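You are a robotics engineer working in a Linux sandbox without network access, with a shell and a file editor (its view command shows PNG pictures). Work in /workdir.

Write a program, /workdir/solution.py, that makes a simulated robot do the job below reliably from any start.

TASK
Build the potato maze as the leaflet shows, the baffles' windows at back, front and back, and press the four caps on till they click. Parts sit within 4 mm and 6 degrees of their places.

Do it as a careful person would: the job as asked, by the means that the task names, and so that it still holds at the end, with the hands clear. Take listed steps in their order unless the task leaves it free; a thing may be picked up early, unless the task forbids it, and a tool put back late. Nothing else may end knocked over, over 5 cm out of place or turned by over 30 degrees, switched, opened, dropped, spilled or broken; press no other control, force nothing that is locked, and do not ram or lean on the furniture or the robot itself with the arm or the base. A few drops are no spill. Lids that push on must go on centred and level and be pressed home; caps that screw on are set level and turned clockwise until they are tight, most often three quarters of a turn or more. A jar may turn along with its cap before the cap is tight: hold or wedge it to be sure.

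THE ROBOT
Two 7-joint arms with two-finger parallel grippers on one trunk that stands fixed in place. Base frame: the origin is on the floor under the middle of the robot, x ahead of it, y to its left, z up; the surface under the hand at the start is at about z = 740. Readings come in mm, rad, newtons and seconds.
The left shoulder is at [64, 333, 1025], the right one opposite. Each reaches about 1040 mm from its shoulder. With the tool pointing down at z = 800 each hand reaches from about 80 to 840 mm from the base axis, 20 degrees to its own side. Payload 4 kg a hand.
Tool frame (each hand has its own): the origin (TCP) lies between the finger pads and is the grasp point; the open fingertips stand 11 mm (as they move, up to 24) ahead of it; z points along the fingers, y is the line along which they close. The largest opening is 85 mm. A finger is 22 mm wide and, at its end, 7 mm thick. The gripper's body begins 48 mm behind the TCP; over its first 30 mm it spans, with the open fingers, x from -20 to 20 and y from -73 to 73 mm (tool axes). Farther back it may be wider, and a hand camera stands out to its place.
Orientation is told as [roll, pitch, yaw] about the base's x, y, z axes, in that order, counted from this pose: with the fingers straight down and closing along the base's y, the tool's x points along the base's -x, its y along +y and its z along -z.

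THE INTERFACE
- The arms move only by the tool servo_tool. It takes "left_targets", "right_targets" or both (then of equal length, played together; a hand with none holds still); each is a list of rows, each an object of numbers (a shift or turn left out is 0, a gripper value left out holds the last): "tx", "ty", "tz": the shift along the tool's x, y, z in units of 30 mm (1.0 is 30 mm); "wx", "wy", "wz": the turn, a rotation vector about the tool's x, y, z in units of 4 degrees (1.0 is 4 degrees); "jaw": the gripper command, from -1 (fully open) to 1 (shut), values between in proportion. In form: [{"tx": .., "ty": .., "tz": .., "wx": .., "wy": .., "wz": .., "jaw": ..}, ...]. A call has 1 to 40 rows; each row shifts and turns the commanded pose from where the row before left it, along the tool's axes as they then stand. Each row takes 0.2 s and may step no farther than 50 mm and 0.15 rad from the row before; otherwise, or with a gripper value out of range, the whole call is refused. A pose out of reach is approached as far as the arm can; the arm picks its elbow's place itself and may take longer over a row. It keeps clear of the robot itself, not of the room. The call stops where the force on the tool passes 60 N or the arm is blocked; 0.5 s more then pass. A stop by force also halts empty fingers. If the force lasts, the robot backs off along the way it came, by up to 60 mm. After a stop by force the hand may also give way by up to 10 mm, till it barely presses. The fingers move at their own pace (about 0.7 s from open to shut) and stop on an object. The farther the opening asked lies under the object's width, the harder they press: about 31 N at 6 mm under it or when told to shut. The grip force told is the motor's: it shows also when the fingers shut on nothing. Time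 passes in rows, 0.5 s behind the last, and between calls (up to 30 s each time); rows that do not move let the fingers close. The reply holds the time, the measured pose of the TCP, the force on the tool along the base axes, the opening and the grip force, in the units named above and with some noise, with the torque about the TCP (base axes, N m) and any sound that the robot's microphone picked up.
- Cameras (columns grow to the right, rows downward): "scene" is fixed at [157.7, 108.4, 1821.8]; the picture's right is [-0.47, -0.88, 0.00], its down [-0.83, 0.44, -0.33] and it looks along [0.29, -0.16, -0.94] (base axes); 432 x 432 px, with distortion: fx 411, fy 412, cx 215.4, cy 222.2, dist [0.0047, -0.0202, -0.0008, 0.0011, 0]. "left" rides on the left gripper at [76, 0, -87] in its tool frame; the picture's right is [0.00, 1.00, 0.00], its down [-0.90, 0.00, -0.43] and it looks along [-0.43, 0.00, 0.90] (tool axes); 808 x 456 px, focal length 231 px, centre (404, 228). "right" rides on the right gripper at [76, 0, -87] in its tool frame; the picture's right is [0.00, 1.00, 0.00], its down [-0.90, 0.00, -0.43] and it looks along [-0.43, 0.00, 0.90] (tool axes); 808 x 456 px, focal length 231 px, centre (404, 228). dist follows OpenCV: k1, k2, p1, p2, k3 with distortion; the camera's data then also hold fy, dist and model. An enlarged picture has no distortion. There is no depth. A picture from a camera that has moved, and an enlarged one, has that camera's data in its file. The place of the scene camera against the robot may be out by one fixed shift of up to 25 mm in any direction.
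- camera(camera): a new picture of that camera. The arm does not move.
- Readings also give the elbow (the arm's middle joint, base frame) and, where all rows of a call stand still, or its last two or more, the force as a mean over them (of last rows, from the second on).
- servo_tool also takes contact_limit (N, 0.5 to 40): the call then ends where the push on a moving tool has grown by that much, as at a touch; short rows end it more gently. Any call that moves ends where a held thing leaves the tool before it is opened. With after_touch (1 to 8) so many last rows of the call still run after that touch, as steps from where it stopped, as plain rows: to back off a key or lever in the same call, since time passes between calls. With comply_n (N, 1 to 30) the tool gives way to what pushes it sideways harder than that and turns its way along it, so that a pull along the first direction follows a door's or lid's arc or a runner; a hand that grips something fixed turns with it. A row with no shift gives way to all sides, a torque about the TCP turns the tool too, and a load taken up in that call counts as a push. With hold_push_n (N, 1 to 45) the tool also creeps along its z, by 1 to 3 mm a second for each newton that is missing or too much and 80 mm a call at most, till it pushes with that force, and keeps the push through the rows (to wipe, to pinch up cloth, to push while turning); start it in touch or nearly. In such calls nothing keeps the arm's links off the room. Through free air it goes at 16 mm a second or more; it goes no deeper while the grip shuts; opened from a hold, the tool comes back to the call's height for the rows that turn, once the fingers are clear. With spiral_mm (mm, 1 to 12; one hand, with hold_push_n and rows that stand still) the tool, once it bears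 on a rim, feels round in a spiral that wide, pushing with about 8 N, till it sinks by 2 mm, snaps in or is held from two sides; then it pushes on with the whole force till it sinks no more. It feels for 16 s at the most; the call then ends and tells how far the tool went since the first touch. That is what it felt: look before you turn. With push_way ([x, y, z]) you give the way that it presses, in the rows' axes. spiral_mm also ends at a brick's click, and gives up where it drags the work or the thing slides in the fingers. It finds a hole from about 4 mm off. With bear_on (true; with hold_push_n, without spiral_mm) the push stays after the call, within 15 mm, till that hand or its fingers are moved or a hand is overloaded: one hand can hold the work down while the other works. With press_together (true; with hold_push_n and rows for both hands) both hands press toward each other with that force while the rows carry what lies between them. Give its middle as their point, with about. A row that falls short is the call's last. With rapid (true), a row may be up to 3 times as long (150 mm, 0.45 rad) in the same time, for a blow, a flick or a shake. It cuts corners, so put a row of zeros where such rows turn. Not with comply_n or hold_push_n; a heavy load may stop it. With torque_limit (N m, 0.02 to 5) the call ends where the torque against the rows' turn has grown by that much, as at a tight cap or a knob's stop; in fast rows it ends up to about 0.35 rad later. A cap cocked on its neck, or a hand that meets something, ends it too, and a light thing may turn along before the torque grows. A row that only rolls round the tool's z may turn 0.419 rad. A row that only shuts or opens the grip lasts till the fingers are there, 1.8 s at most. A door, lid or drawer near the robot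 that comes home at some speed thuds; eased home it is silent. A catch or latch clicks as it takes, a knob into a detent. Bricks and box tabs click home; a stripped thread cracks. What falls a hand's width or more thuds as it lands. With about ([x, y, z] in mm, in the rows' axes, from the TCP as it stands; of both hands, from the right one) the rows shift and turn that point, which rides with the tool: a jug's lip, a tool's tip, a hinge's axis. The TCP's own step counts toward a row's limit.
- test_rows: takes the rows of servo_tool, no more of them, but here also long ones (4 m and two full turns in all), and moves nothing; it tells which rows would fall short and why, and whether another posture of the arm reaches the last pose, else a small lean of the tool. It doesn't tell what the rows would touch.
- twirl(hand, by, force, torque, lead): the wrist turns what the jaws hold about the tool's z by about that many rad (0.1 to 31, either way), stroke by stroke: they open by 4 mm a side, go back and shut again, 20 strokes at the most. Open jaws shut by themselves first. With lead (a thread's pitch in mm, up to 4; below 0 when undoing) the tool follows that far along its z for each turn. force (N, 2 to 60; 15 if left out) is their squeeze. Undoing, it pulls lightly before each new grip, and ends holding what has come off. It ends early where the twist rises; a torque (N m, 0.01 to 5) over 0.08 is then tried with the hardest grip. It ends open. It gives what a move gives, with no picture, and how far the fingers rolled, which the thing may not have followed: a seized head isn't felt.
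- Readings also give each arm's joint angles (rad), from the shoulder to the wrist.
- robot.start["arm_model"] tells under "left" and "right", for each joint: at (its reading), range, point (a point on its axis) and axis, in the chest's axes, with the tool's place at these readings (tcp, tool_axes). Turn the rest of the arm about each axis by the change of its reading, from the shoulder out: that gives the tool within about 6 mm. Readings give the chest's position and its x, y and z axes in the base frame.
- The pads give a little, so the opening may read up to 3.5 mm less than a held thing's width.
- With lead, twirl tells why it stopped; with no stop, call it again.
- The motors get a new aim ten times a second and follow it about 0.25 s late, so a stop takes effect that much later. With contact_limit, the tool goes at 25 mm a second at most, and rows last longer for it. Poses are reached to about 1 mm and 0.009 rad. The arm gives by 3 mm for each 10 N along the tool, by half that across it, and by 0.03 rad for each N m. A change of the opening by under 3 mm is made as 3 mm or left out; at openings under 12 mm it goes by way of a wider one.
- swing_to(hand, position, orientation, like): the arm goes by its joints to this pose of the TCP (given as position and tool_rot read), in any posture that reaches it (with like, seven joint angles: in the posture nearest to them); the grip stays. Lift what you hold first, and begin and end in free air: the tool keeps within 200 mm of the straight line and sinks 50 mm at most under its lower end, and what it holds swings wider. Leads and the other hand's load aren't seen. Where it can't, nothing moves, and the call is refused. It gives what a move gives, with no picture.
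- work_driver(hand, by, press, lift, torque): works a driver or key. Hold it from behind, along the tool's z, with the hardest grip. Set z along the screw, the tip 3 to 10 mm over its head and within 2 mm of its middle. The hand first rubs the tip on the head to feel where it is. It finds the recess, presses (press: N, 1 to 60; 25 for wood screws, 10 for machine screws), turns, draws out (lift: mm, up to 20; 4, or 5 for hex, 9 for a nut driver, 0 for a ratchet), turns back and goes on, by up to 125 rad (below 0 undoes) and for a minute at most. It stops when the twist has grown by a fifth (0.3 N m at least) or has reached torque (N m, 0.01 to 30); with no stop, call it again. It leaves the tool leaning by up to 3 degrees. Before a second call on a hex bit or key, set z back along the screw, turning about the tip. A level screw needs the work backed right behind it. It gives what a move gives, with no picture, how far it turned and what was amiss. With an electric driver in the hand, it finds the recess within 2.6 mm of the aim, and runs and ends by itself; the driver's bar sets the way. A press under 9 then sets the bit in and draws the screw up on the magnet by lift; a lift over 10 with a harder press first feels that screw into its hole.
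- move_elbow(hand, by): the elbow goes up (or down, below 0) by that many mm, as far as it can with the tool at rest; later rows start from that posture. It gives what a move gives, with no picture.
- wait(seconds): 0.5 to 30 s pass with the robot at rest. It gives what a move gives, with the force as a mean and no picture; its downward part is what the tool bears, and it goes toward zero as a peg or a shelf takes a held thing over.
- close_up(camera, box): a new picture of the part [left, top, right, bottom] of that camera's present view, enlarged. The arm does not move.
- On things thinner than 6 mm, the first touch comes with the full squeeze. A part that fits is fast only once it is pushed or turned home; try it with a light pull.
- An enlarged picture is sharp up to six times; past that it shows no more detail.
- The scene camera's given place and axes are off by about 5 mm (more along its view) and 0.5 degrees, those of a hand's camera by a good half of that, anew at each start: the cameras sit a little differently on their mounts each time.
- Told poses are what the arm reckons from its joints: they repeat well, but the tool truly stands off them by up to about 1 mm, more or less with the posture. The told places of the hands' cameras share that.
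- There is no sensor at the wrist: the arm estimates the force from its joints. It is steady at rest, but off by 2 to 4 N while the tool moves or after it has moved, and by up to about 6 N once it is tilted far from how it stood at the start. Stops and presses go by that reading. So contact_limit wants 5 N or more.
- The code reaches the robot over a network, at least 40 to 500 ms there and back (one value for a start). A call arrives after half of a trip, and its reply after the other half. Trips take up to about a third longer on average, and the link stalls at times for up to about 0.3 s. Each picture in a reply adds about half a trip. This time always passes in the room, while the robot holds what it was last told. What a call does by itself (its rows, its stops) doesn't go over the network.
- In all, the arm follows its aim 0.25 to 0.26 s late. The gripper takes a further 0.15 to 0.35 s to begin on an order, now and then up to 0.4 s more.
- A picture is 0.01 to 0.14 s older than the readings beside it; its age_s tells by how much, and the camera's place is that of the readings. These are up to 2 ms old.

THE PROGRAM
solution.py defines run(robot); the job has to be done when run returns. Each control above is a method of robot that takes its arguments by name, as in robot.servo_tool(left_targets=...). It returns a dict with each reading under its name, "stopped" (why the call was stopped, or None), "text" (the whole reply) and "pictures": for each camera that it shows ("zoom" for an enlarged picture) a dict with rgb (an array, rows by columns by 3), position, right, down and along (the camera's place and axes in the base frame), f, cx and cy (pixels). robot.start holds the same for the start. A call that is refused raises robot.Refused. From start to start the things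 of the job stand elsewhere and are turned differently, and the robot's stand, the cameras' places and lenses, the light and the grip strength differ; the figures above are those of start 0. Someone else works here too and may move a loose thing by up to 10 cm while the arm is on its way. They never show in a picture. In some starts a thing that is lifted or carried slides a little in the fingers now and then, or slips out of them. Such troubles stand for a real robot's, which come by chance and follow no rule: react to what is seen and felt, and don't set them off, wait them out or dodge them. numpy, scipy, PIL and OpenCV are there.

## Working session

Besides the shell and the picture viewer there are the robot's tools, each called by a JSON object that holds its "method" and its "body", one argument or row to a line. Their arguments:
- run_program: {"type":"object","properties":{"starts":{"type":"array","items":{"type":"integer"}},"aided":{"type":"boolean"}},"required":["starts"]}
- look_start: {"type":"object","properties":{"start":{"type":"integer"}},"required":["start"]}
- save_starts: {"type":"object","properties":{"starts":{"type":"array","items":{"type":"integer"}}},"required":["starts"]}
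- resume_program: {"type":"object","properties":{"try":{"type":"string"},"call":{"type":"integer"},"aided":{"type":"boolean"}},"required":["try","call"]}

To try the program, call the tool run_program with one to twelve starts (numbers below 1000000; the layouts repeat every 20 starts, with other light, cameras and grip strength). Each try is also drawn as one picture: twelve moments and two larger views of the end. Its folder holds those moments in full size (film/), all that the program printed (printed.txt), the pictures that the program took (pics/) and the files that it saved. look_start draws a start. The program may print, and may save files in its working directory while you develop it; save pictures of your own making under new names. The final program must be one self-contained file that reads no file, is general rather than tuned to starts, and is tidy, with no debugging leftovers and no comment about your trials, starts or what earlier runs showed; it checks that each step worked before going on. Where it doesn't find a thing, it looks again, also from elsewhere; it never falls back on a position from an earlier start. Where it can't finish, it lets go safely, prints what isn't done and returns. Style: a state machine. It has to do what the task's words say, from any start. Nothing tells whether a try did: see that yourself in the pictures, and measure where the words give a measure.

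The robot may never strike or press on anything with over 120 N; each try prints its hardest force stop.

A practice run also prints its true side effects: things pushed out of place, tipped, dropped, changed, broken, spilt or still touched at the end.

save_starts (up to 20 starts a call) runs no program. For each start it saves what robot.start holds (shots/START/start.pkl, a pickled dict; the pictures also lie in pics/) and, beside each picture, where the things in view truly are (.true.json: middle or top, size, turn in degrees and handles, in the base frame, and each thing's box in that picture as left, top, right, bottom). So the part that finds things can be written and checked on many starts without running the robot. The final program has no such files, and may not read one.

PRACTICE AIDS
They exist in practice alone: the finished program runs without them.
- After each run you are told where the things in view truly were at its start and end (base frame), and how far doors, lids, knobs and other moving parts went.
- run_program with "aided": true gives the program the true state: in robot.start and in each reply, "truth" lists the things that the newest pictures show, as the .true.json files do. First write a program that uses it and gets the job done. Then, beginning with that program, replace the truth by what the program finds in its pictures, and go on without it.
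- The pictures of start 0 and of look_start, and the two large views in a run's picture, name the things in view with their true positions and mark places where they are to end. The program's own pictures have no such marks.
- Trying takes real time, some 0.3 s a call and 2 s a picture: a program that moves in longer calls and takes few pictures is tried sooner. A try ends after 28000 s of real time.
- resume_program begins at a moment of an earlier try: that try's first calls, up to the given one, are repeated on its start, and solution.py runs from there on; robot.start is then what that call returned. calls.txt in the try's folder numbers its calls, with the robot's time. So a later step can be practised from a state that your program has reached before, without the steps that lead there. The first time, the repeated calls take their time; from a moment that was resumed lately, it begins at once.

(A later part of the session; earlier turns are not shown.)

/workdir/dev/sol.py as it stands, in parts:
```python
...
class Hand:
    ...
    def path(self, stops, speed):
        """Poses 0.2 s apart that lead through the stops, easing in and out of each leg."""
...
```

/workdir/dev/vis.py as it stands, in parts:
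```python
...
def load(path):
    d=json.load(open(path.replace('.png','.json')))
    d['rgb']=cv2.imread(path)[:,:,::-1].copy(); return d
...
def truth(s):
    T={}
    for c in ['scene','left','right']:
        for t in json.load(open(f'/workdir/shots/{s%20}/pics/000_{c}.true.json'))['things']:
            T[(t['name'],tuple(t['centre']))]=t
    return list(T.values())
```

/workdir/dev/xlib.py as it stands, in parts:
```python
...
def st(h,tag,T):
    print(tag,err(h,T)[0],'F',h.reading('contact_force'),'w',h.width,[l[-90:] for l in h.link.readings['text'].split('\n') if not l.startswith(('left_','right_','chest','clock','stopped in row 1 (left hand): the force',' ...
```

View /workdir/start0/pics/000_scene.png

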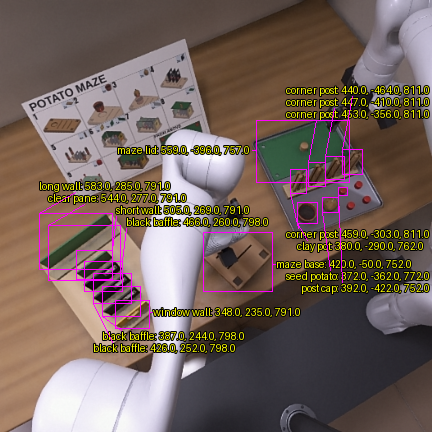

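View /workdir/shots/0/pics/000_left.png

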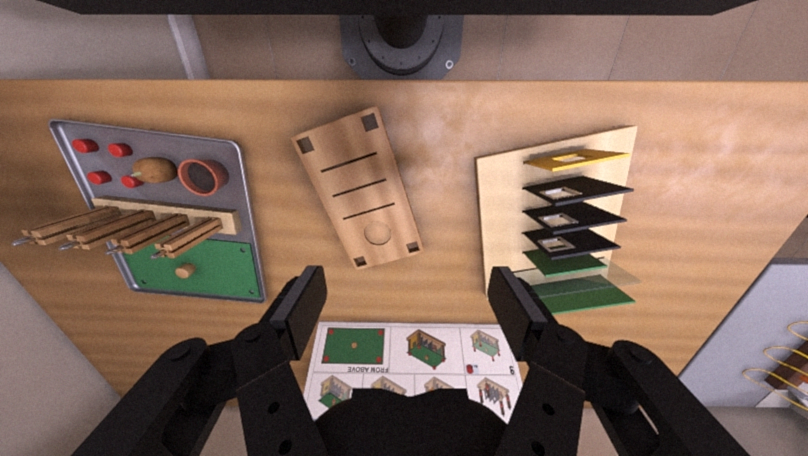

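View /workdir/shots/0/pics/000_right.png

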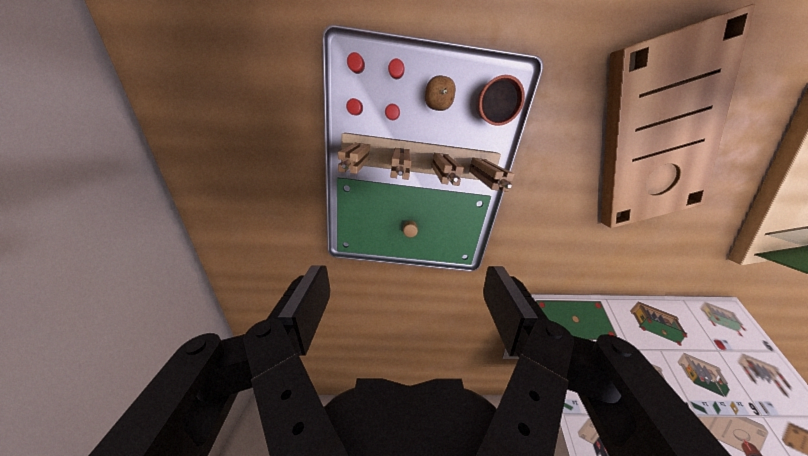

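```bash
cd /workdir && cat shots/0/pics/000_scene.true.json; echo; cat dev/cal1.py dev/core.py dev/mont.py; python3 - <<'E'
import sys; sys.path.insert(0,'dev')
from vis import *
import pickle
for s in range(20):
    T=truth(s); st=pickle.load(open(f'shots/{s}/start.pkl','rb'))
    d={}
    for t in T: d.setdefault(t['name'],[]).append(t)
    if s==0: print(d.keys())
    print(s, 'L',st['left_position'],'R',st['right_position'])
E
```

```text
{"time_s": 0.0, "things": [{"name": "maze base", "centre": [420.0, -50.0, 752.0], "size": [244.0, 134.0, 24.0], "yaw": -162.0, "tilt": 0, "foot_top_z": [740.0, 764.0], "box": [203, 232, 272, 291]}, {"name": "window wall", "centre": [348.0, 235.0, 791.0], "size": [88.0, 4.0, 89.0], "yaw": -78.0, "tilt": 3, "foot_top_z": [747.0, 836.0], "box": [115, 300, 149, 328]}, {"name": "black baffle", "centre": [387.0, 244.0, 798.0], "size": [90.0, 4.0, 102.0], "yaw": -78.0, "tilt": 2, "foot_top_z": [747.0, 849.0], "box": [102, 286, 140, 316]}, {"name": "black baffle", "centre": [426.0, 252.0, 798.0], "size": [90.0, 4.0, 102.0], "yaw": -78.0, "tilt": 2, "foot_top_z": [747.0, 849.0], "box": [93, 273, 131, 303]}, {"name": "black baffle", "centre": [466.0, 260.0, 798.0], "size": [90.0, 4.0, 102.0], "yaw": -78.0, "tilt": 2, "foot_top_z": [747.0, 849.0], "box": [84, 261, 122, 291]}, {"name": "short wall", "centre": [505.0, 269.0, 791.0], "size": [88.0, 4.0, 89.0], "yaw": -78.0, "tilt": 2, "foot_top_z": [747.0, 836.0], "box": [76, 250, 112, 279]}, {"name": "clear pane", "centre": [544.0, 277.0, 791.0], "size": [198.0, 4.0, 89.0], "yaw": -78.0, "tilt": 2, "foot_top_z": [747.0, 836.0], "box": [48, 225, 120, 280]}, {"name": "long wall", "centre": [583.0, 285.0, 791.0], "size": [198.0, 4.0, 89.0], "yaw": -78.0, "tilt": 2, "foot_top_z": [747.0, 836.0], "box":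 [39, 213, 112, 269]}, {"name": "corner post", "centre": [459.0, -303.0, 811.0], "size": [20.0, 20.0, 124.0], "yaw": -97.0, "tilt": 0, "foot_top_z": [749.0, 873.0], "box": [290, 169, 306, 193]}, {"name": "corner post", "centre": [453.0, -356.0, 811.0], "size": [20.0, 20.0, 124.0], "yaw": -97.0, "tilt": 0, "foot_top_z": [749.0, 873.0], "box": [308, 162, 325, 186]}, {"name": "corner post", "centre": [447.0, -410.0, 811.0], "size": [20.0, 20.0, 124.0], "yaw": -97.0, "tilt": 0, "foot_top_z": [749.0, 873.0], "box": [325, 156, 344, 179]}, {"name": "corner post", "centre": [440.0, -464.0, 811.0], "size": [20.0, 20.0, 124.0], "yaw": -97.0, "tilt": 0, "foot_top_z": [749.0, 873.0], "box": [342, 149, 362, 174]}, {"name": "clay pot", "centre": [380.0, -290.0, 762.0], "size": [54.0, 54.0, 37.0], "yaw": -97.0, "tilt": 0, "foot_top_z": [744.0, 781.0], "box": [297, 202, 317, 223]}, {"name": "seed potato", "centre": [372.0, -362.0, 772.0], "size": [37.0, 37.0, 55.0], "yaw": -97.0, "tilt": 0, "foot_top_z": [744.0, 799.0], "box": [322, 197, 338, 212]}, {"name": "maze lid", "centre": [559.0, -396.0, 757.0], "size": [240.0, 130.0, 27.0], "yaw": -97.0, "tilt": 0, "foot_top_z": [744.0, 771.0], "box": [256, 120, 349, 182]}, {"name": "post cap", "centre": [392.0, -422.0, 752.0], "size": [20.0, 20.0, 17.0], "yaw": 83.0, "tilt": 0, "foot_top_z": [744.0, 761.0], "box": [338, 187, 347, 195]}]}
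import sys; sys.path.insert(0,'dev')
from core import *; from vis import load,save; import glob
def model(g):
    sx,sy,sw,s0,sp,sl,st,px,pr=g
    parts=[rect(a*sx,b*sy,20.4,20.4) for a in(-1,1) for b in(-1,1)]
    parts=[ (p-[a*sx,b*sy,0,0,0,0])*[sw/20.4,sw/20.4,1,1,1,1]+[a*sx,b*sy,0,0,0,0] for p,(a,b) in zip(parts,[(a,b) for a in(-1,1) for b in(-1,1)])]
    for k in range(3): parts.append(rect(0,0,4.5,91.4)*[st/4.5,sl/91.4,1,1,1,1]+[s0+k*sp,0,0,0,0,0])
    parts.append(ring(px,0,pr))
    return np.vstack(parts)
def place(E,x): 
    R=turn(x[2]); return np.hstack([E[:,:3]@R.T+[x[0],x[1],x[3]],E[:,3:]@R.T])
fs=sorted(glob.glob('runs/007_start7/pics/*zoom.png'))
for name,ff in (('left',fs[:7]),('right',fs[7:])):
    pics=[Picture(load(f)) for f in ff]
    x=np.r_[454,59,np.radians(-14),764,np.zeros(6),106,51,20.4,-17.8,41,91.4,4.5,-61.3,23.5]
    for reach in (14,10,6,4,3,2,2):
        obs=[]
        for p in pics:
            p.remount(x[4:10]); q,n,ok,b=find_edges(p,place(model(x[10:]),x),reach,1); obs.append((q,n,ok))
        def res(y,sep=False):
            E=place(model(y[10:]),y); out=[]
            for p,(q,n,ok) in zip(pics,obs):
                p.remount(y[4:10]); out.append((((p.project(E[:,:3])-q)*n).sum(1))[ok])
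            if sep: return out
            return np.concatenate(out+[y[4:7]/3,y[7:10]/0.005,(y[10:]-x[10:])*(100 if reach>4 else 0.01),[(y[3]-764)*10]])
        x=least_squares(res,x,loss='soft_l1' if reach>4 else 'cauchy',f_scale=0.7,x_scale='jac').x
    np.set_printoptions(precision=3,suppress=True)
    print(name,x[:2],np.degrees(x[2]),x[3],'mount',x[4:7],x[7:10]*1000,'\n',x[10:])
    print([ (len(r),round(float(np.median(abs(r))),2)) for r in res(x,True)])
    for p in pics:
        y=x.copy()
        for reach in(3,2):
            p.remount(x[4:10]);q,n,ok,b=find_edges(p,place(model(x[10:]),y),reach,1)
            y[:4]=least_squares(lambda z:((p.project(place(model(x[10:]),z)[:,:3])-q)*n).sum(1)[ok],y[:4],loss='cauchy',f_scale=.5).x
        print('   single',(y[:4]-x[:4])*[1,1,1000,1], np.median(abs(((p.project(place(model(x[10:]),y)[:,:3])-q)*n).sum(1)[ok])))
im=cv2.resize(p.rgb,None,fx=2,fy=2)
for u in p.project(place(model(x[10:]),y)[:,:3]): cv2.circle(im,tuple((u*2).astype(int)),1,(0,255,0),-1)
save('v/a.png',im)
import numpy as np, cv2
from scipy.optimize import least_squares
from scipy.spatial.transform import Rotation
from scipy.ndimage import map_coordinates
def spin(v): return Rotation.from_rotvec(v).as_matrix()
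def turn(a): return spin([0,0,a])
class Picture:
    def __init__(s,d,mount=np.zeros(6)):
        s.rgb=np.asarray(d['rgb']); s.f,s.c=d['f'],np.array([d['cx'],d['cy']])
        s.told=np.array(d['position'],float),Rotation.from_matrix(np.array([d['right'],d['down'],d['along']]).T).as_matrix()
        s.log=np.log(cv2.GaussianBlur(s.rgb.astype(np.float32),(0,0),0.9)+12)
        s.remount(mount)
    def remount(s,m):
        s.eye=s.told[0]+s.told[1]@m[:3]; s.axes=s.told[1]@spin(m[3:])
    def project(s,P):
        q=(np.asarray(P)-s.eye)@s.axes
        return s.c+s.f*q[...,:2]/q[...,2:]
    def sample(s,uv,im=None):
        im=s.log if im is None else im
        sh=uv.shape[:-1]; m=(uv.reshape(-1,uv.shape[-2],2)-0.5).astype(np.float32)
        return cv2.remap(im,m[...,0],m[...,1],cv2.INTER_LINEAR,borderMode=cv2.BORDER_REPLICATE).reshape(sh+(-1,))
def seg(a,b,step=2.,trim=1.):
    a,b=np.array(a,float),np.array(b,float);L=np.linalg.norm(b-a);n=max(2,int((L-2*trim)/step)+1)
    t=(b-a)/L
    return np.hstack([a+np.linspace(trim,L-trim,n)[:,None]*t,np.tile(t,(n,1))])
def rect(cx,cy,w,h,z=0,step=2.):
    c=[(cx-w/2,cy-h/2,z),(cx+w/2,cy-h/2,z),(cx+w/2,cy+h/2,z),(cx-w/2,cy+h/2,z)]
    return np.vstack([seg(c[i],c[(i+1)%4],step) for i in range(4)])
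def ring(cx,cy,r,z=0,n=36):
    a=np.arange(n)*2*np.pi/n
    return np.stack([cx+r*np.cos(a),cy+r*np.sin(a),np.full(n,z),-np.sin(a),np.cos(a),0*a],1)
def find_edges(pic,E,reach,pol=0):
    uv=pic.project(E[:,:3]); t=pic.project(E[:,:3]+0.1*E[:,3:])-uv; t/=np.linalg.norm(t,axis=1,keepdims=True)
    n=np.stack([-t[:,1],t[:,0]],1)
    s=np.arange(-reach-1,reach+1.01,0.5)
    prof=np.mean([pic.sample(uv[:,None]+s[None,:,None]*n[:,None]+k*t[:,None]) for k in(-2,-1,0,1,2)],0)
    g=prof[:,2:]-prof[:,:-2]
    g=np.linalg.norm(g,axis=2)/1.732 if pol==0 else pol*g.mean(2)
    k=np.argmax(g[:,1:-1],1)+1;i=np.arange(len(k))
    a,b,c=g[i,k-1],g[i,k],g[i,k+1]
    off=s[k+1]+0.25*(a-c)/np.minimum(a-2*b+c,-1e-6)
    h,w=pic.rgb.shape[:2]
    ok=(b>=a)&(b>=c)&(b>0.03)&(uv.min(1)>reach)&(uv[:,0]<w-reach)&(uv[:,1]<h-reach)
    return uv+off[:,None]*n,n,ok,b
import sys
from PIL import Image, ImageDraw
def mont(files,cols,out,scale=1.0,labels=None):
    ims=[Image.open(f).convert('RGB') for f in files]
    ims=[i.resize((int(i.width*scale),int(i.height*scale)),Image.LANCZOS) for i in ims]
    w=max(i.width for i in ims);h=max(i.height for i in ims)
    rows=(len(ims)+cols-1)//cols
    M=Image.new('RGB',(w*cols,h*rows))
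    for k,i in enumerate(ims):
        ImageDraw.Draw(i).text((3,3),labels[k] if labels else files[k][-28:],fill=(255,255,0))
        M.paste(i,((k%cols)*w,(k//cols)*h))
    M.save(out)
if __name__=='__main__':
    mont(sys.argv[4:],int(sys.argv[2]),sys.argv[1],float(sys.argv[3]))
dict_keys(['maze base', 'window wall', 'black baffle', 'short wall', 'clear pane', 'long wall', 'corner post', 'clay pot', 'seed potato', 'maze lid', 'post cap'])
0 L [376.0, 16.5, 1030.6] R [477.9, -405.5, 1004.3]
1 L [444.0, 119.9, 1064.5] R [467.9, -275.6, 1059.3]
2 L [444.6, 116.6, 1050.8] R [536.0, -326.3, 985.8]
3 L [528.4, 127.5, 1024.2] R [404.8, -218.2, 1093.8]
4 L [496.8, 220.7, 1061.2] R [489.5, -237.1, 1065.7]
5 L [518.6, 164.3, 1002.8] R [474.4, -265.8, 1069.7]
6 L [450.6, 91.9, 1083.4] R [506.7, -369.1, 1022.6]
7 L [503.2, 206.2, 1033.0] R [506.3, -198.1, 1033.0]
8 L [448.7, 101.6, 1053.5] R [552.2, -297.1, 988.6]
9 L [528.4, 339.1, 994.0] R [453.8, -74.4, 1088.8]
10 L [508.3, 192.5, 1015.5] R [411.0, -205.7, 1092.4]
11 L [541.6, 41.7, 1066.7] R [580.9, -493.3, 992.8]
12 L [516.9, 168.2, 1033.3] R [489.5, -236.2, 1050.5]
13 L [443.2, 121.7, 1052.1] R [501.3, -301.6, 1036.2]
14 L [455.0, 295.8, 1087.2] R [528.9, -123.4, 1025.5]
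15 L [532.1, 106.6, 998.2] R [453.6, -299.4, 1026.7]
16 L [449.3, 98.2, 1032.3] R [465.7, -280.2, 1055.5]
17 L [413.3, 200.7, 1085.5] R [418.0, -191.8, 1074.7]
18 L [496.2, 221.6, 1039.8] R [514.7, -174.0, 989.8]
19 L [523.0, 146.5, 986.9] R [545.5, -391.1, 987.4]
```

```bash
cd /workdir && python3 - <<'E'
import sys; sys.path.insert(0,'dev')
from vis import *
import pickle
np.set_printoptions(precision=0,suppress=True,linewidth=200)
SL=np.array([62,332]);SR=np.array([62,-332])
for s in range(20):
    T=truth(s)
    d={}
    for t in T: d.setdefault(t['name'],[]).append(t)
    f=lambda n,k=0:(np.array(d[n][k]['centre'][:2]),d[n][k]['yaw']) if n in d and len(d[n])>k else (np.zeros(2),0)
    b,by=f('maze base'); R=np.array([[np.cos(np.radians(by)),-np.sin(np.radians(by))],[np.sin(np.radians(by)),np.cos(np.radians(by))]])
    so=np.array([b+R@c for c in [(-105,50),(105,50),(105,-50),(-105,-50)]])
    D=lambda p:(int(np.linalg.norm(p-SL)),int(np.linalg.norm(p-SR)))
    print(s,'base',b,by,'sockR',np.linalg.norm(so-SR,axis=1),'sockL',np.linalg.norm(so-SL,axis=1),'rec',D(b+R@[-60,0]),'mid',D(b))
    print('    pot',f('clay pot')[0],D(f('clay pot')[0]),'potato',D(f('seed potato')[0]),'lid',f('maze lid'),D(f('maze lid')[0]),'posts',[D(np.array(t['centre'][:2])) for t in d['corner post']],'long',f('long wall'),D(f('long wall')[0]),'win',f('window wall')[0], [k for k in d if k not in ('maze base', 'window wall', 'black baffle', 'short wall', 'clear pane', 'long wall', 'corner post', 'clay pot', 'seed potato', 'maze lid', 'post cap')])
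E
python3 dev/mont.py v/scenes.png 5 0.85 $(for s in $(seq 0 19); do echo shots/$s/pics/000_scene.png; done)
```

```text
0 base [420. -50.] -162.0 sockR [543. 340. 384. 572.] sockL [618. 537. 440. 536.] rec (551, 512) mid (523, 455)
    pot [ 380. -290.] (698, 320) potato (760, 311) lid (array([ 559., -396.]), -97.0) (881, 501) posts [(748, 398), (791, 391), (835, 392), (881, 400)] long (array([583., 285.]), -78.0) (523, 807) win [348. 235.] []
1 base [609.  85.] -89.0 sockR [792. 676. 588. 719.] sockL [612. 694. 611. 515.] rec (577, 724) mid (600, 687)
    pot [ 450. -221.] (675, 403) potato (740, 399) lid (array([ 650., -280.]), -82.0) (848, 590) posts [(719, 482), (765, 479), (811, 482), (860, 491)] long (array([698., 415.]), -84.0) (641, 981) win [459. 388.] []
2 base [486.  36.] -32.0 sockR [590. 646. 556. 490.] sockL [412. 622. 626. 418.] rec (457, 546) mid (517, 561)
    pot [ 345. -182.] (586, 320) potato (649, 287) lid (array([ 527., -282.]), -94.0) (770, 467) posts [(637, 387), (679, 368), (724, 355), (769, 349)] long (array([580., 368.]), -72.0) (519, 870) win [353. 292.] []
3 base [456.  10.] 110.0 sockR [445. 526. 611. 543.] sockL [582. 393. 455. 625.] rec (561, 503) mid (508, 521)
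    pot [ 413. -241.] (671, 362) potato (739, 359) lid (array([ 611., -306.]), -84.0) (841, 549) posts [(713, 441), (760, 438), (808, 443), (857, 453)] long (array([661., 370.]), -86.0) (600, 922) win [422. 354.] []
4 base [535. 107.] 8.0 sockR [596. 760. 710. 531.] sockL [409. 592. 639. 474.] rec (474, 597) mid (523, 645)
    pot [ 416. -159.] (605, 394) potato (671, 379) lid (array([ 617., -212.]), -81.0) (777, 567) posts [(648, 470), (694, 461), (741, 457), (789, 460)] long (array([646., 329.]), -97.0) (584, 882) win [407. 358.] []
5 base [416.  31.] 48.0 sockR [403. 612. 616. 408.] sockL [425. 431. 528. 523.] rec (466, 447) mid (464, 507)
    pot [ 346. -202.] (604, 312) potato (666, 281) lid (array([ 526., -306.]), -96.0) (788, 464) posts [(656, 381), (698, 362), (742, 352), (788, 348)] long (array([568., 376.]), -88.0) (507, 870) win [328. 365.] []
6 base [428.  19.] 153.0 sockR [508. 433. 532. 595.] sockL [596. 398. 369. 577.] rec (540, 529) mid (481, 507)
    pot [ 364. -255.] (660, 311) potato (730, 315) lid (array([ 566., -306.]), -80.0) (813, 504) posts [(691, 391), (741, 392), (792, 401), (842, 416)] long (array([615., 445.]), -70.0) (564, 953) win [389. 364.] []
7 base [454.  59.] -14.0 sockR [555. 654. 577. 461.] sockL [362. 564. 594. 406.] rec (422, 525) mid (477, 553)
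    pot [ 357. -153.] (567, 345) potato (632, 318) lid (array([ 552., -225.]), -86.0) (741, 501) posts [(611, 416), (657, 399), (703, 388), (751, 386)] long (array([612., 326.]), -99.0) (550, 857) win [375. 364.] []
8 base [496.  55.] -4.0 sockR [555. 692. 629. 474.] sockL [399. 591. 631. 456.] rec (463, 541) mid (514, 581)
    pot [ 451. -164.] (630, 423) potato (690, 403) lid (array([ 644., -242.]), -88.0) (817, 588) posts [(683, 497), (724, 484), (767, 476), (812, 475)] long (array([698., 345.]), -78.0) (636, 928) win [463. 296.] []
9 base [452. 181.] -77.0 sockR [752. 626. 541. 682.] sockL [417. 522. 451. 323.] rec (387, 684) mid (418, 644)
    pot [319. -79.] (484, 360) potato (551, 322) lid (array([ 519., -138.]), -82.0) (655, 496) posts [(526, 425), (572, 400), (619, 382), (668, 371)] long (array([538., 483.]), -93.0) (499, 943) win [299. 497.] []
10 base [444.  53.] 106.0 sockR [452. 562. 641. 547.] sockL [535. 360. 433. 587.] rec (521, 515) mid (473, 542)
    pot [ 287. -188.] (566, 267) potato (635, 239) lid (array([ 481., -262.]), -87.0) (726, 424) posts [(601, 337), (650, 321), (699, 313), (749, 314)] long (array([532., 369.]), -81.0) (471, 843) win [295. 332.] []
11 base [498. -23.] -66.0 sockR [611. 574. 474. 518.] sockL [500. 679. 640. 446.] rec (509, 549) mid (562, 534)
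    pot [ 446. -309.] (747, 384) potato (809, 385) lid (array([ 633., -399.]), -91.0) (927, 574) posts [(795, 463), (839, 463), (884, 469), (930, 481)] long (array([677., 311.]), -115.0) (615, 889) win [459. 411.] []
12 base [475.  65.] 102.0 sockR [479. 597. 674. 572.] sockL [542. 384. 466. 603.] rec (535, 543) mid (491, 572)
    pot [ 388. -220.] (641, 344) potato (706, 334) lid (array([ 585., -288.]), -85.0) (811, 524) posts [(682, 421), (729, 415), (777, 415), (824, 422)] long (array([666., 374.]), -85.0) (605, 929) win [427. 352.] []
13 base [436. 125.] 19.0 sockR [536. 706. 661. 475.] sockL [323. 474. 537. 410.] rec (389, 540) mid (427, 590)
    pot [ 384. -217.] (636, 341) potato (699, 322) lid (array([ 572., -306.]), -91.0) (816, 510) posts [(685, 416), (729, 404), (774, 400), (820, 401)] long (array([601., 448.]), -81.0) (551, 948) win [364. 412.] []
14 base [558. 220.] -175.0 sockR [792. 632. 708. 854.] sockL [624. 431. 394. 599.] rec (565, 787) mid (508, 742)
    pot [496. -21.] (559, 533) potato (605, 492) lid (array([ 682., -113.]), -92.0) (763, 657) posts [(626, 596), (657, 568), (691, 545), (727, 526)] long (array([690., 519.]), -94.0) (655, 1057) win [450. 534.] []
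15 base [479.  44.] -59.0 sockR [638. 601. 501. 544.] sockL [441. 623. 589. 391.] rec (452, 575) mid (506, 561)
    pot [ 376. -202.] (619, 339) potato (681, 316) lid (array([ 562., -295.]), -92.0) (801, 501) posts [(669, 412), (711, 397), (756, 389), (802, 388)] long (array([598., 416.]), -65.0) (542, 920) win [379. 316.] []
16 base [536.  22.] 112.0 sockR [524. 581. 673. 624.] sockL [632. 452. 519. 681.] rec (616, 579) mid (566, 591)
    pot [ 424. -224.] (663, 377) potato (728, 368) lid (array([ 619., -298.]), -87.0) (840, 558) posts [(709, 455), (754, 449), (800, 449), (847, 455)] long (array([661., 468.]), -85.0) (614, 999) win [422. 446.] []
17 base [539.  98.] -132.0 sockR [753. 546. 534. 744.] sockL [614. 563. 463. 525.] rec (550, 701) mid (531, 642)
    pot [ 414. -133.] (583, 404) potato (640, 371) lid (array([ 601., -225.]), -92.0) (775, 549) posts [(639, 472), (679, 451), (720, 436), (763, 426)] long (array([659., 409.]), -92.0) (601, 951) win [419. 420.] []
18 base [423. 157.] 77.0 sockR [492. 690. 724. 539.] sockL [393. 341. 441. 482.] rec (418, 553) mid (401, 607)
    pot [ 284. -150.] (530, 287) potato (601, 257) lid (array([ 485., -206.]), -81.0) (684, 441) posts [(562, 356), (611, 338), (662, 328), (712, 327)] long (array([556., 494.]), -81.0) (519, 962) win [319. 457.] []
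19 base [507.  -4.] 159.0 sockR [579. 458. 551. 654.] sockL [673. 477. 443. 649.] rec (615, 587) mid (557, 552)
    pot [ 404. -271.] (693, 347) potato (756, 340) lid (array([ 591., -362.]), -92.0) (872, 529) posts [(741, 425), (784, 420), (830, 422), (876, 430)] long (array([664., 370.]), -78.0) (603, 924) win [428. 322.] []
```

View /workdir/v/scenes.png

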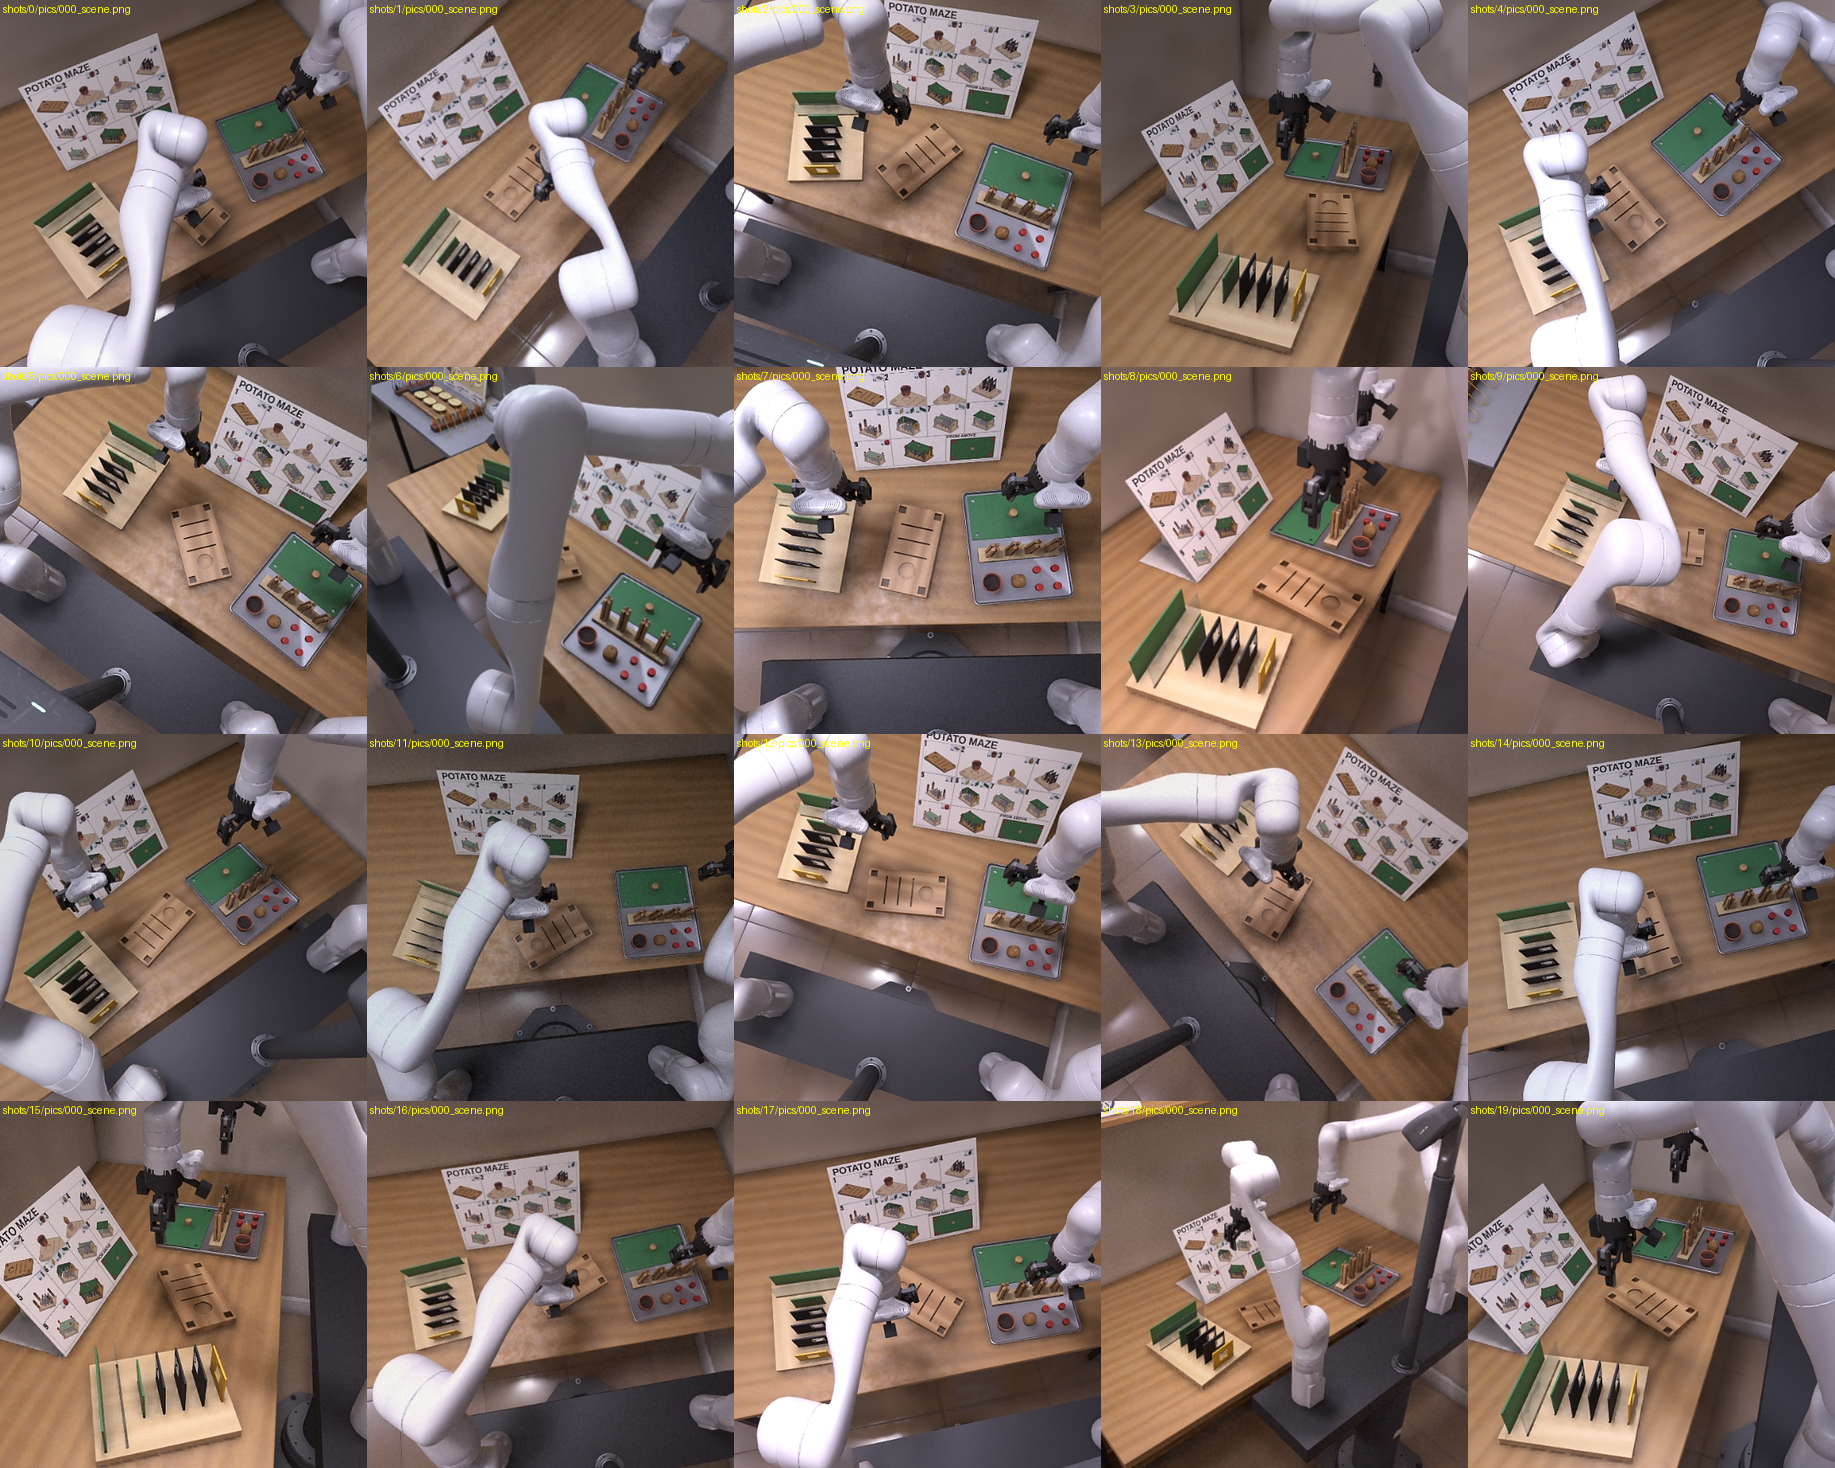

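```bash
cd /workdir && ls runs/010_start7/pics/*.png | wc -l && ls runs/010_start7/pics/*.png | head -40 | xargs -n1 basename | tr '\n' ' '; echo; ls runs/011_start7/pics/*.png | xargs -n1 basename | tr '\n' ' '; echo; ls runs/012_start7/pics/*.png | xargs -n1 basename | tr '\n' ' '; python3 dev/mont.py v/a.png 3 0.75 $(ls runs/010_start7/pics/*zoom.png | head -15)
```

```text
94
000_left.png 000_right.png 000_scene.png 004_zoom.png 010_zoom.png 013_zoom.png 015_zoom.png 020_zoom.png 023_zoom.png 030_zoom.png 032_zoom.png 035_zoom.png 041_zoom.png 045_zoom.png 052_zoom.png 055_zoom.png 057_zoom.png 062_zoom.png 065_zoom.png 071_zoom.png 074_zoom.png 076_zoom.png 082_zoom.png 085_zoom.png 091_zoom.png 093_zoom.png 096_zoom.png 100_zoom.png 104_zoom.png 110_zoom.png 112_zoom.png 114_zoom.png 121_zoom.png 123_zoom.png 129_zoom.png 131_zoom.png 134_zoom.png 140_zoom.png 142_zoom.png 148_zoom.png 
105_zoom.png 112_zoom.png 114_zoom.png 116_zoom.png 121_zoom.png 124_zoom.png 130_zoom.png 133_zoom.png 135_zoom.png 139_zoom.png 142_zoom.png 148_zoom.png 151_zoom.png 153_zoom.png 157_zoom.png 159_zoom.png 166_zoom.png 169_zoom.png 171_zoom.png 175_zoom.png 179_zoom.png 185_zoom.png 187_zoom.png 189_zoom.png 194_zoom.png 196_zoom.png 203_zoom.png 205_zoom.png 207_zoom.png 212_zoom.png 214_zoom.png 220_zoom.png 223_zoom.png 225_zoom.png 229_zoom.png 231_zoom.png 238_zoom.png 240_zoom.png 242_zoom.png 247_zoom.png 
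252_zoom.png 254_zoom.png 261_zoom.png 263_zoom.png 265_zoom.png 269_zoom.png 271_zoom.png 278_zoom.png 280_zoom.png 282_zoom.png 292_zoom.png 294_zoom.png 300_zoom.png 302_zoom.png 305_zoom.png 314_zoom.png 316_zoom.png 323_zoom.png 325_zoom.png 327_zoom.png 336_zoom.png 339_zoom.png 345_zoom.png 347_zoom.png 349_zoom.png 359_zoom.png 361_right.png 
```

View /workdir/v/a.png

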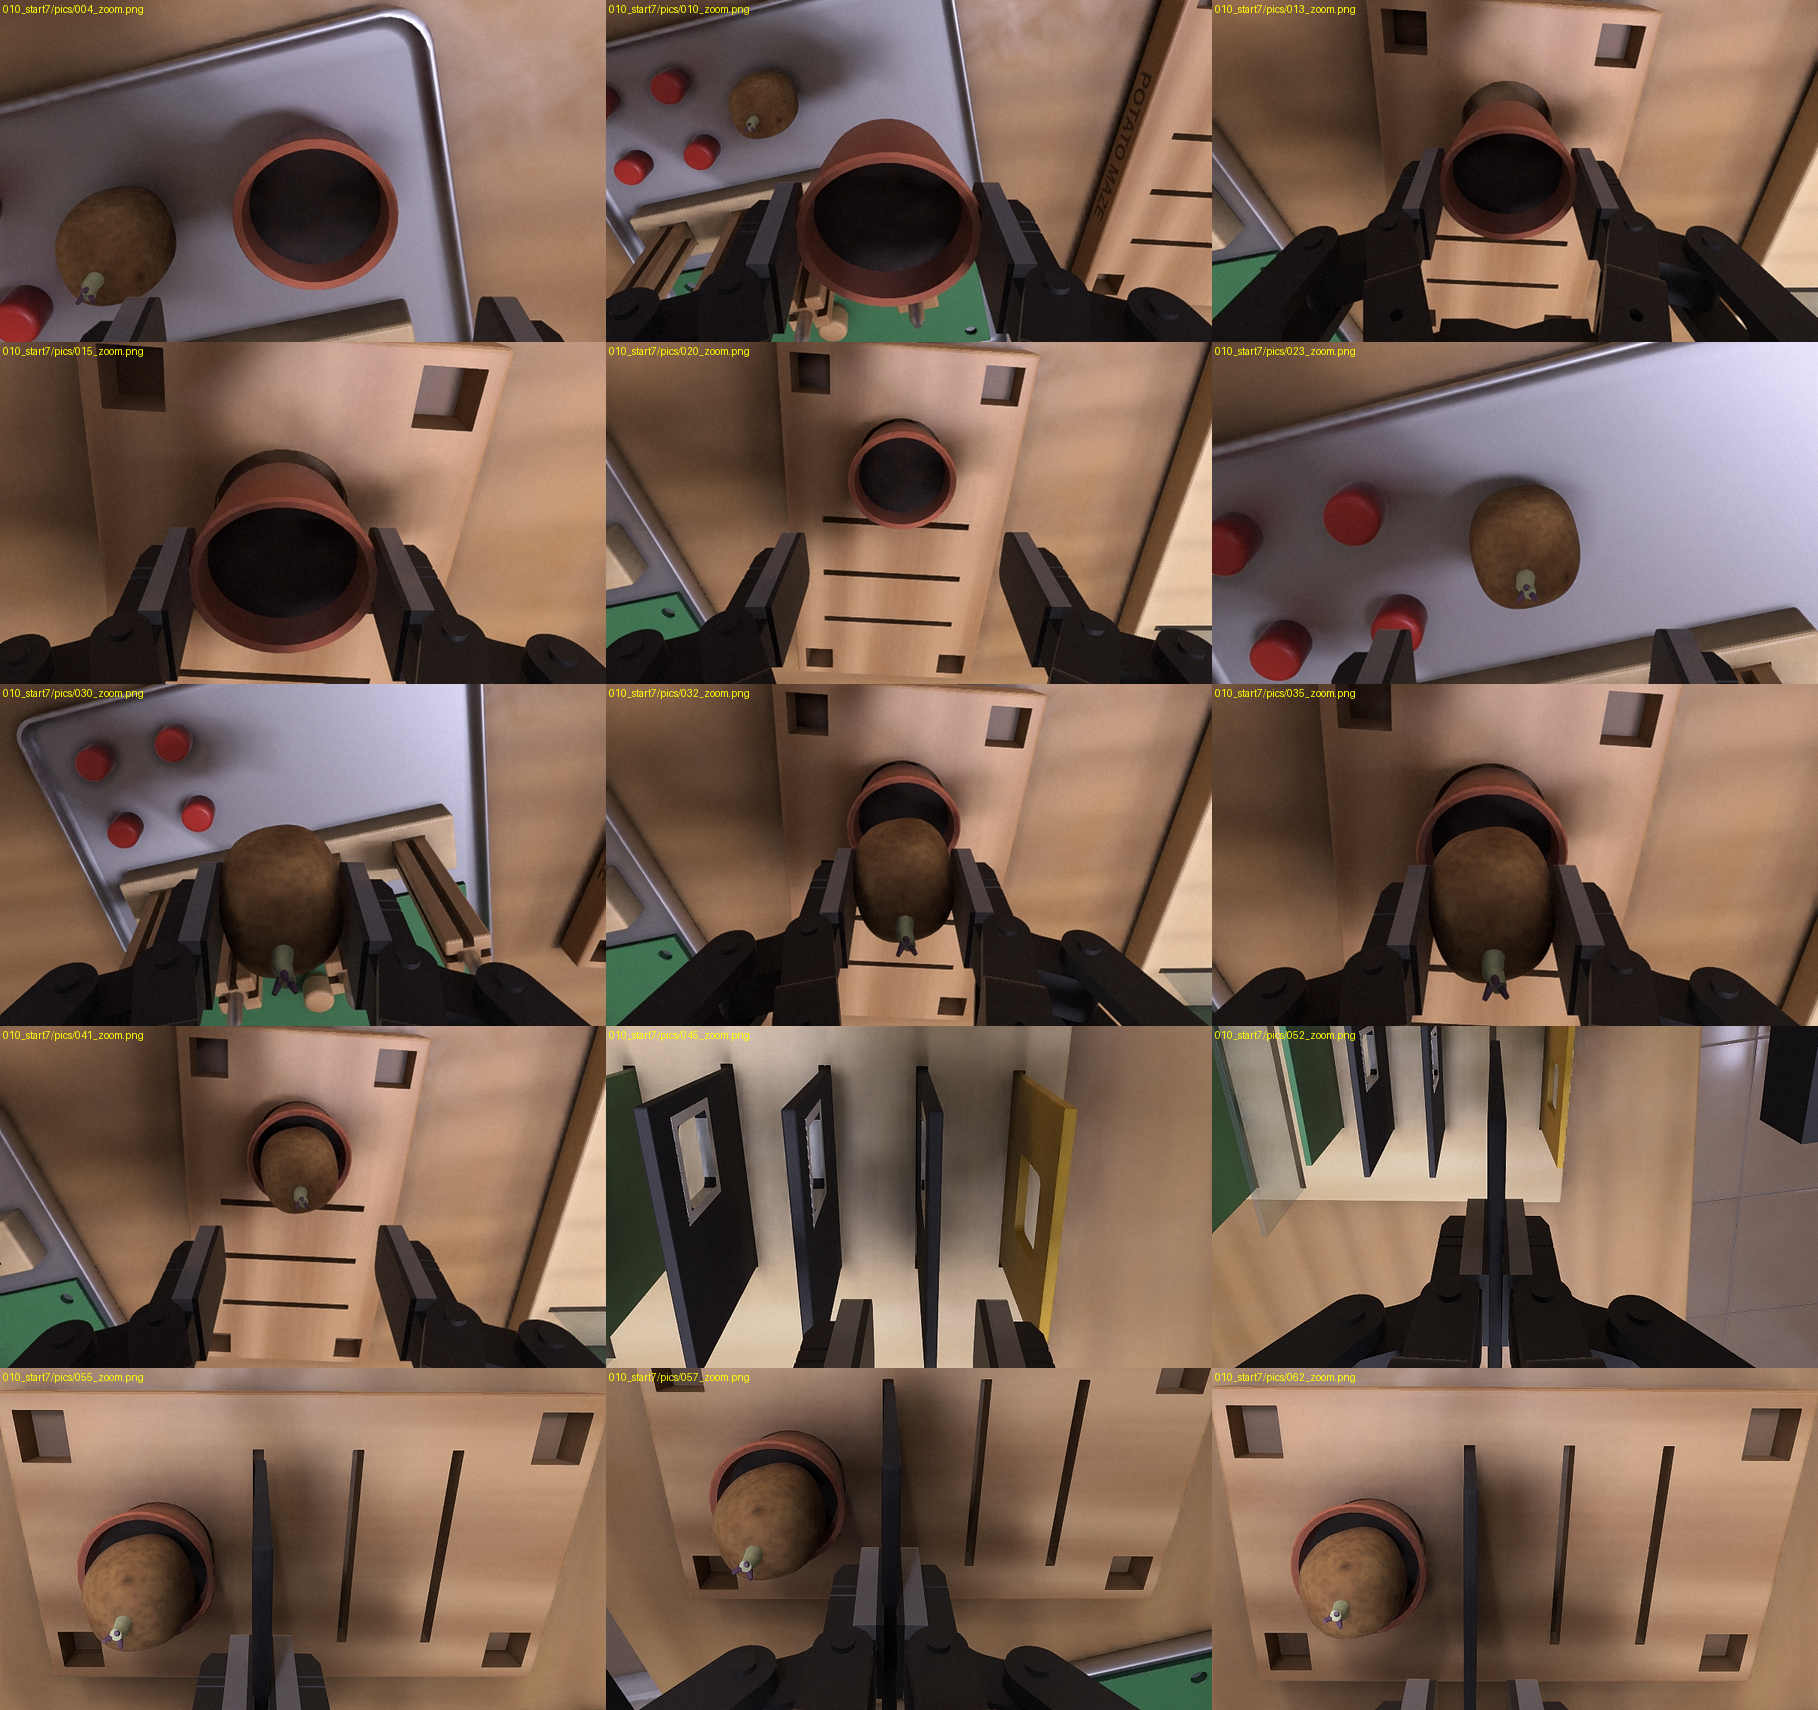

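```bash
cd /workdir && P=runs/011_start7/pics; Q=runs/012_start7/pics; python3 dev/mont.py v/a.png 3 0.75 $P/{105,112,114,116,121,179,187,194,214,223,225,247}_zoom.png $Q/{254,263,269,271,280,292}_zoom.png
```

```text
(no output)
```

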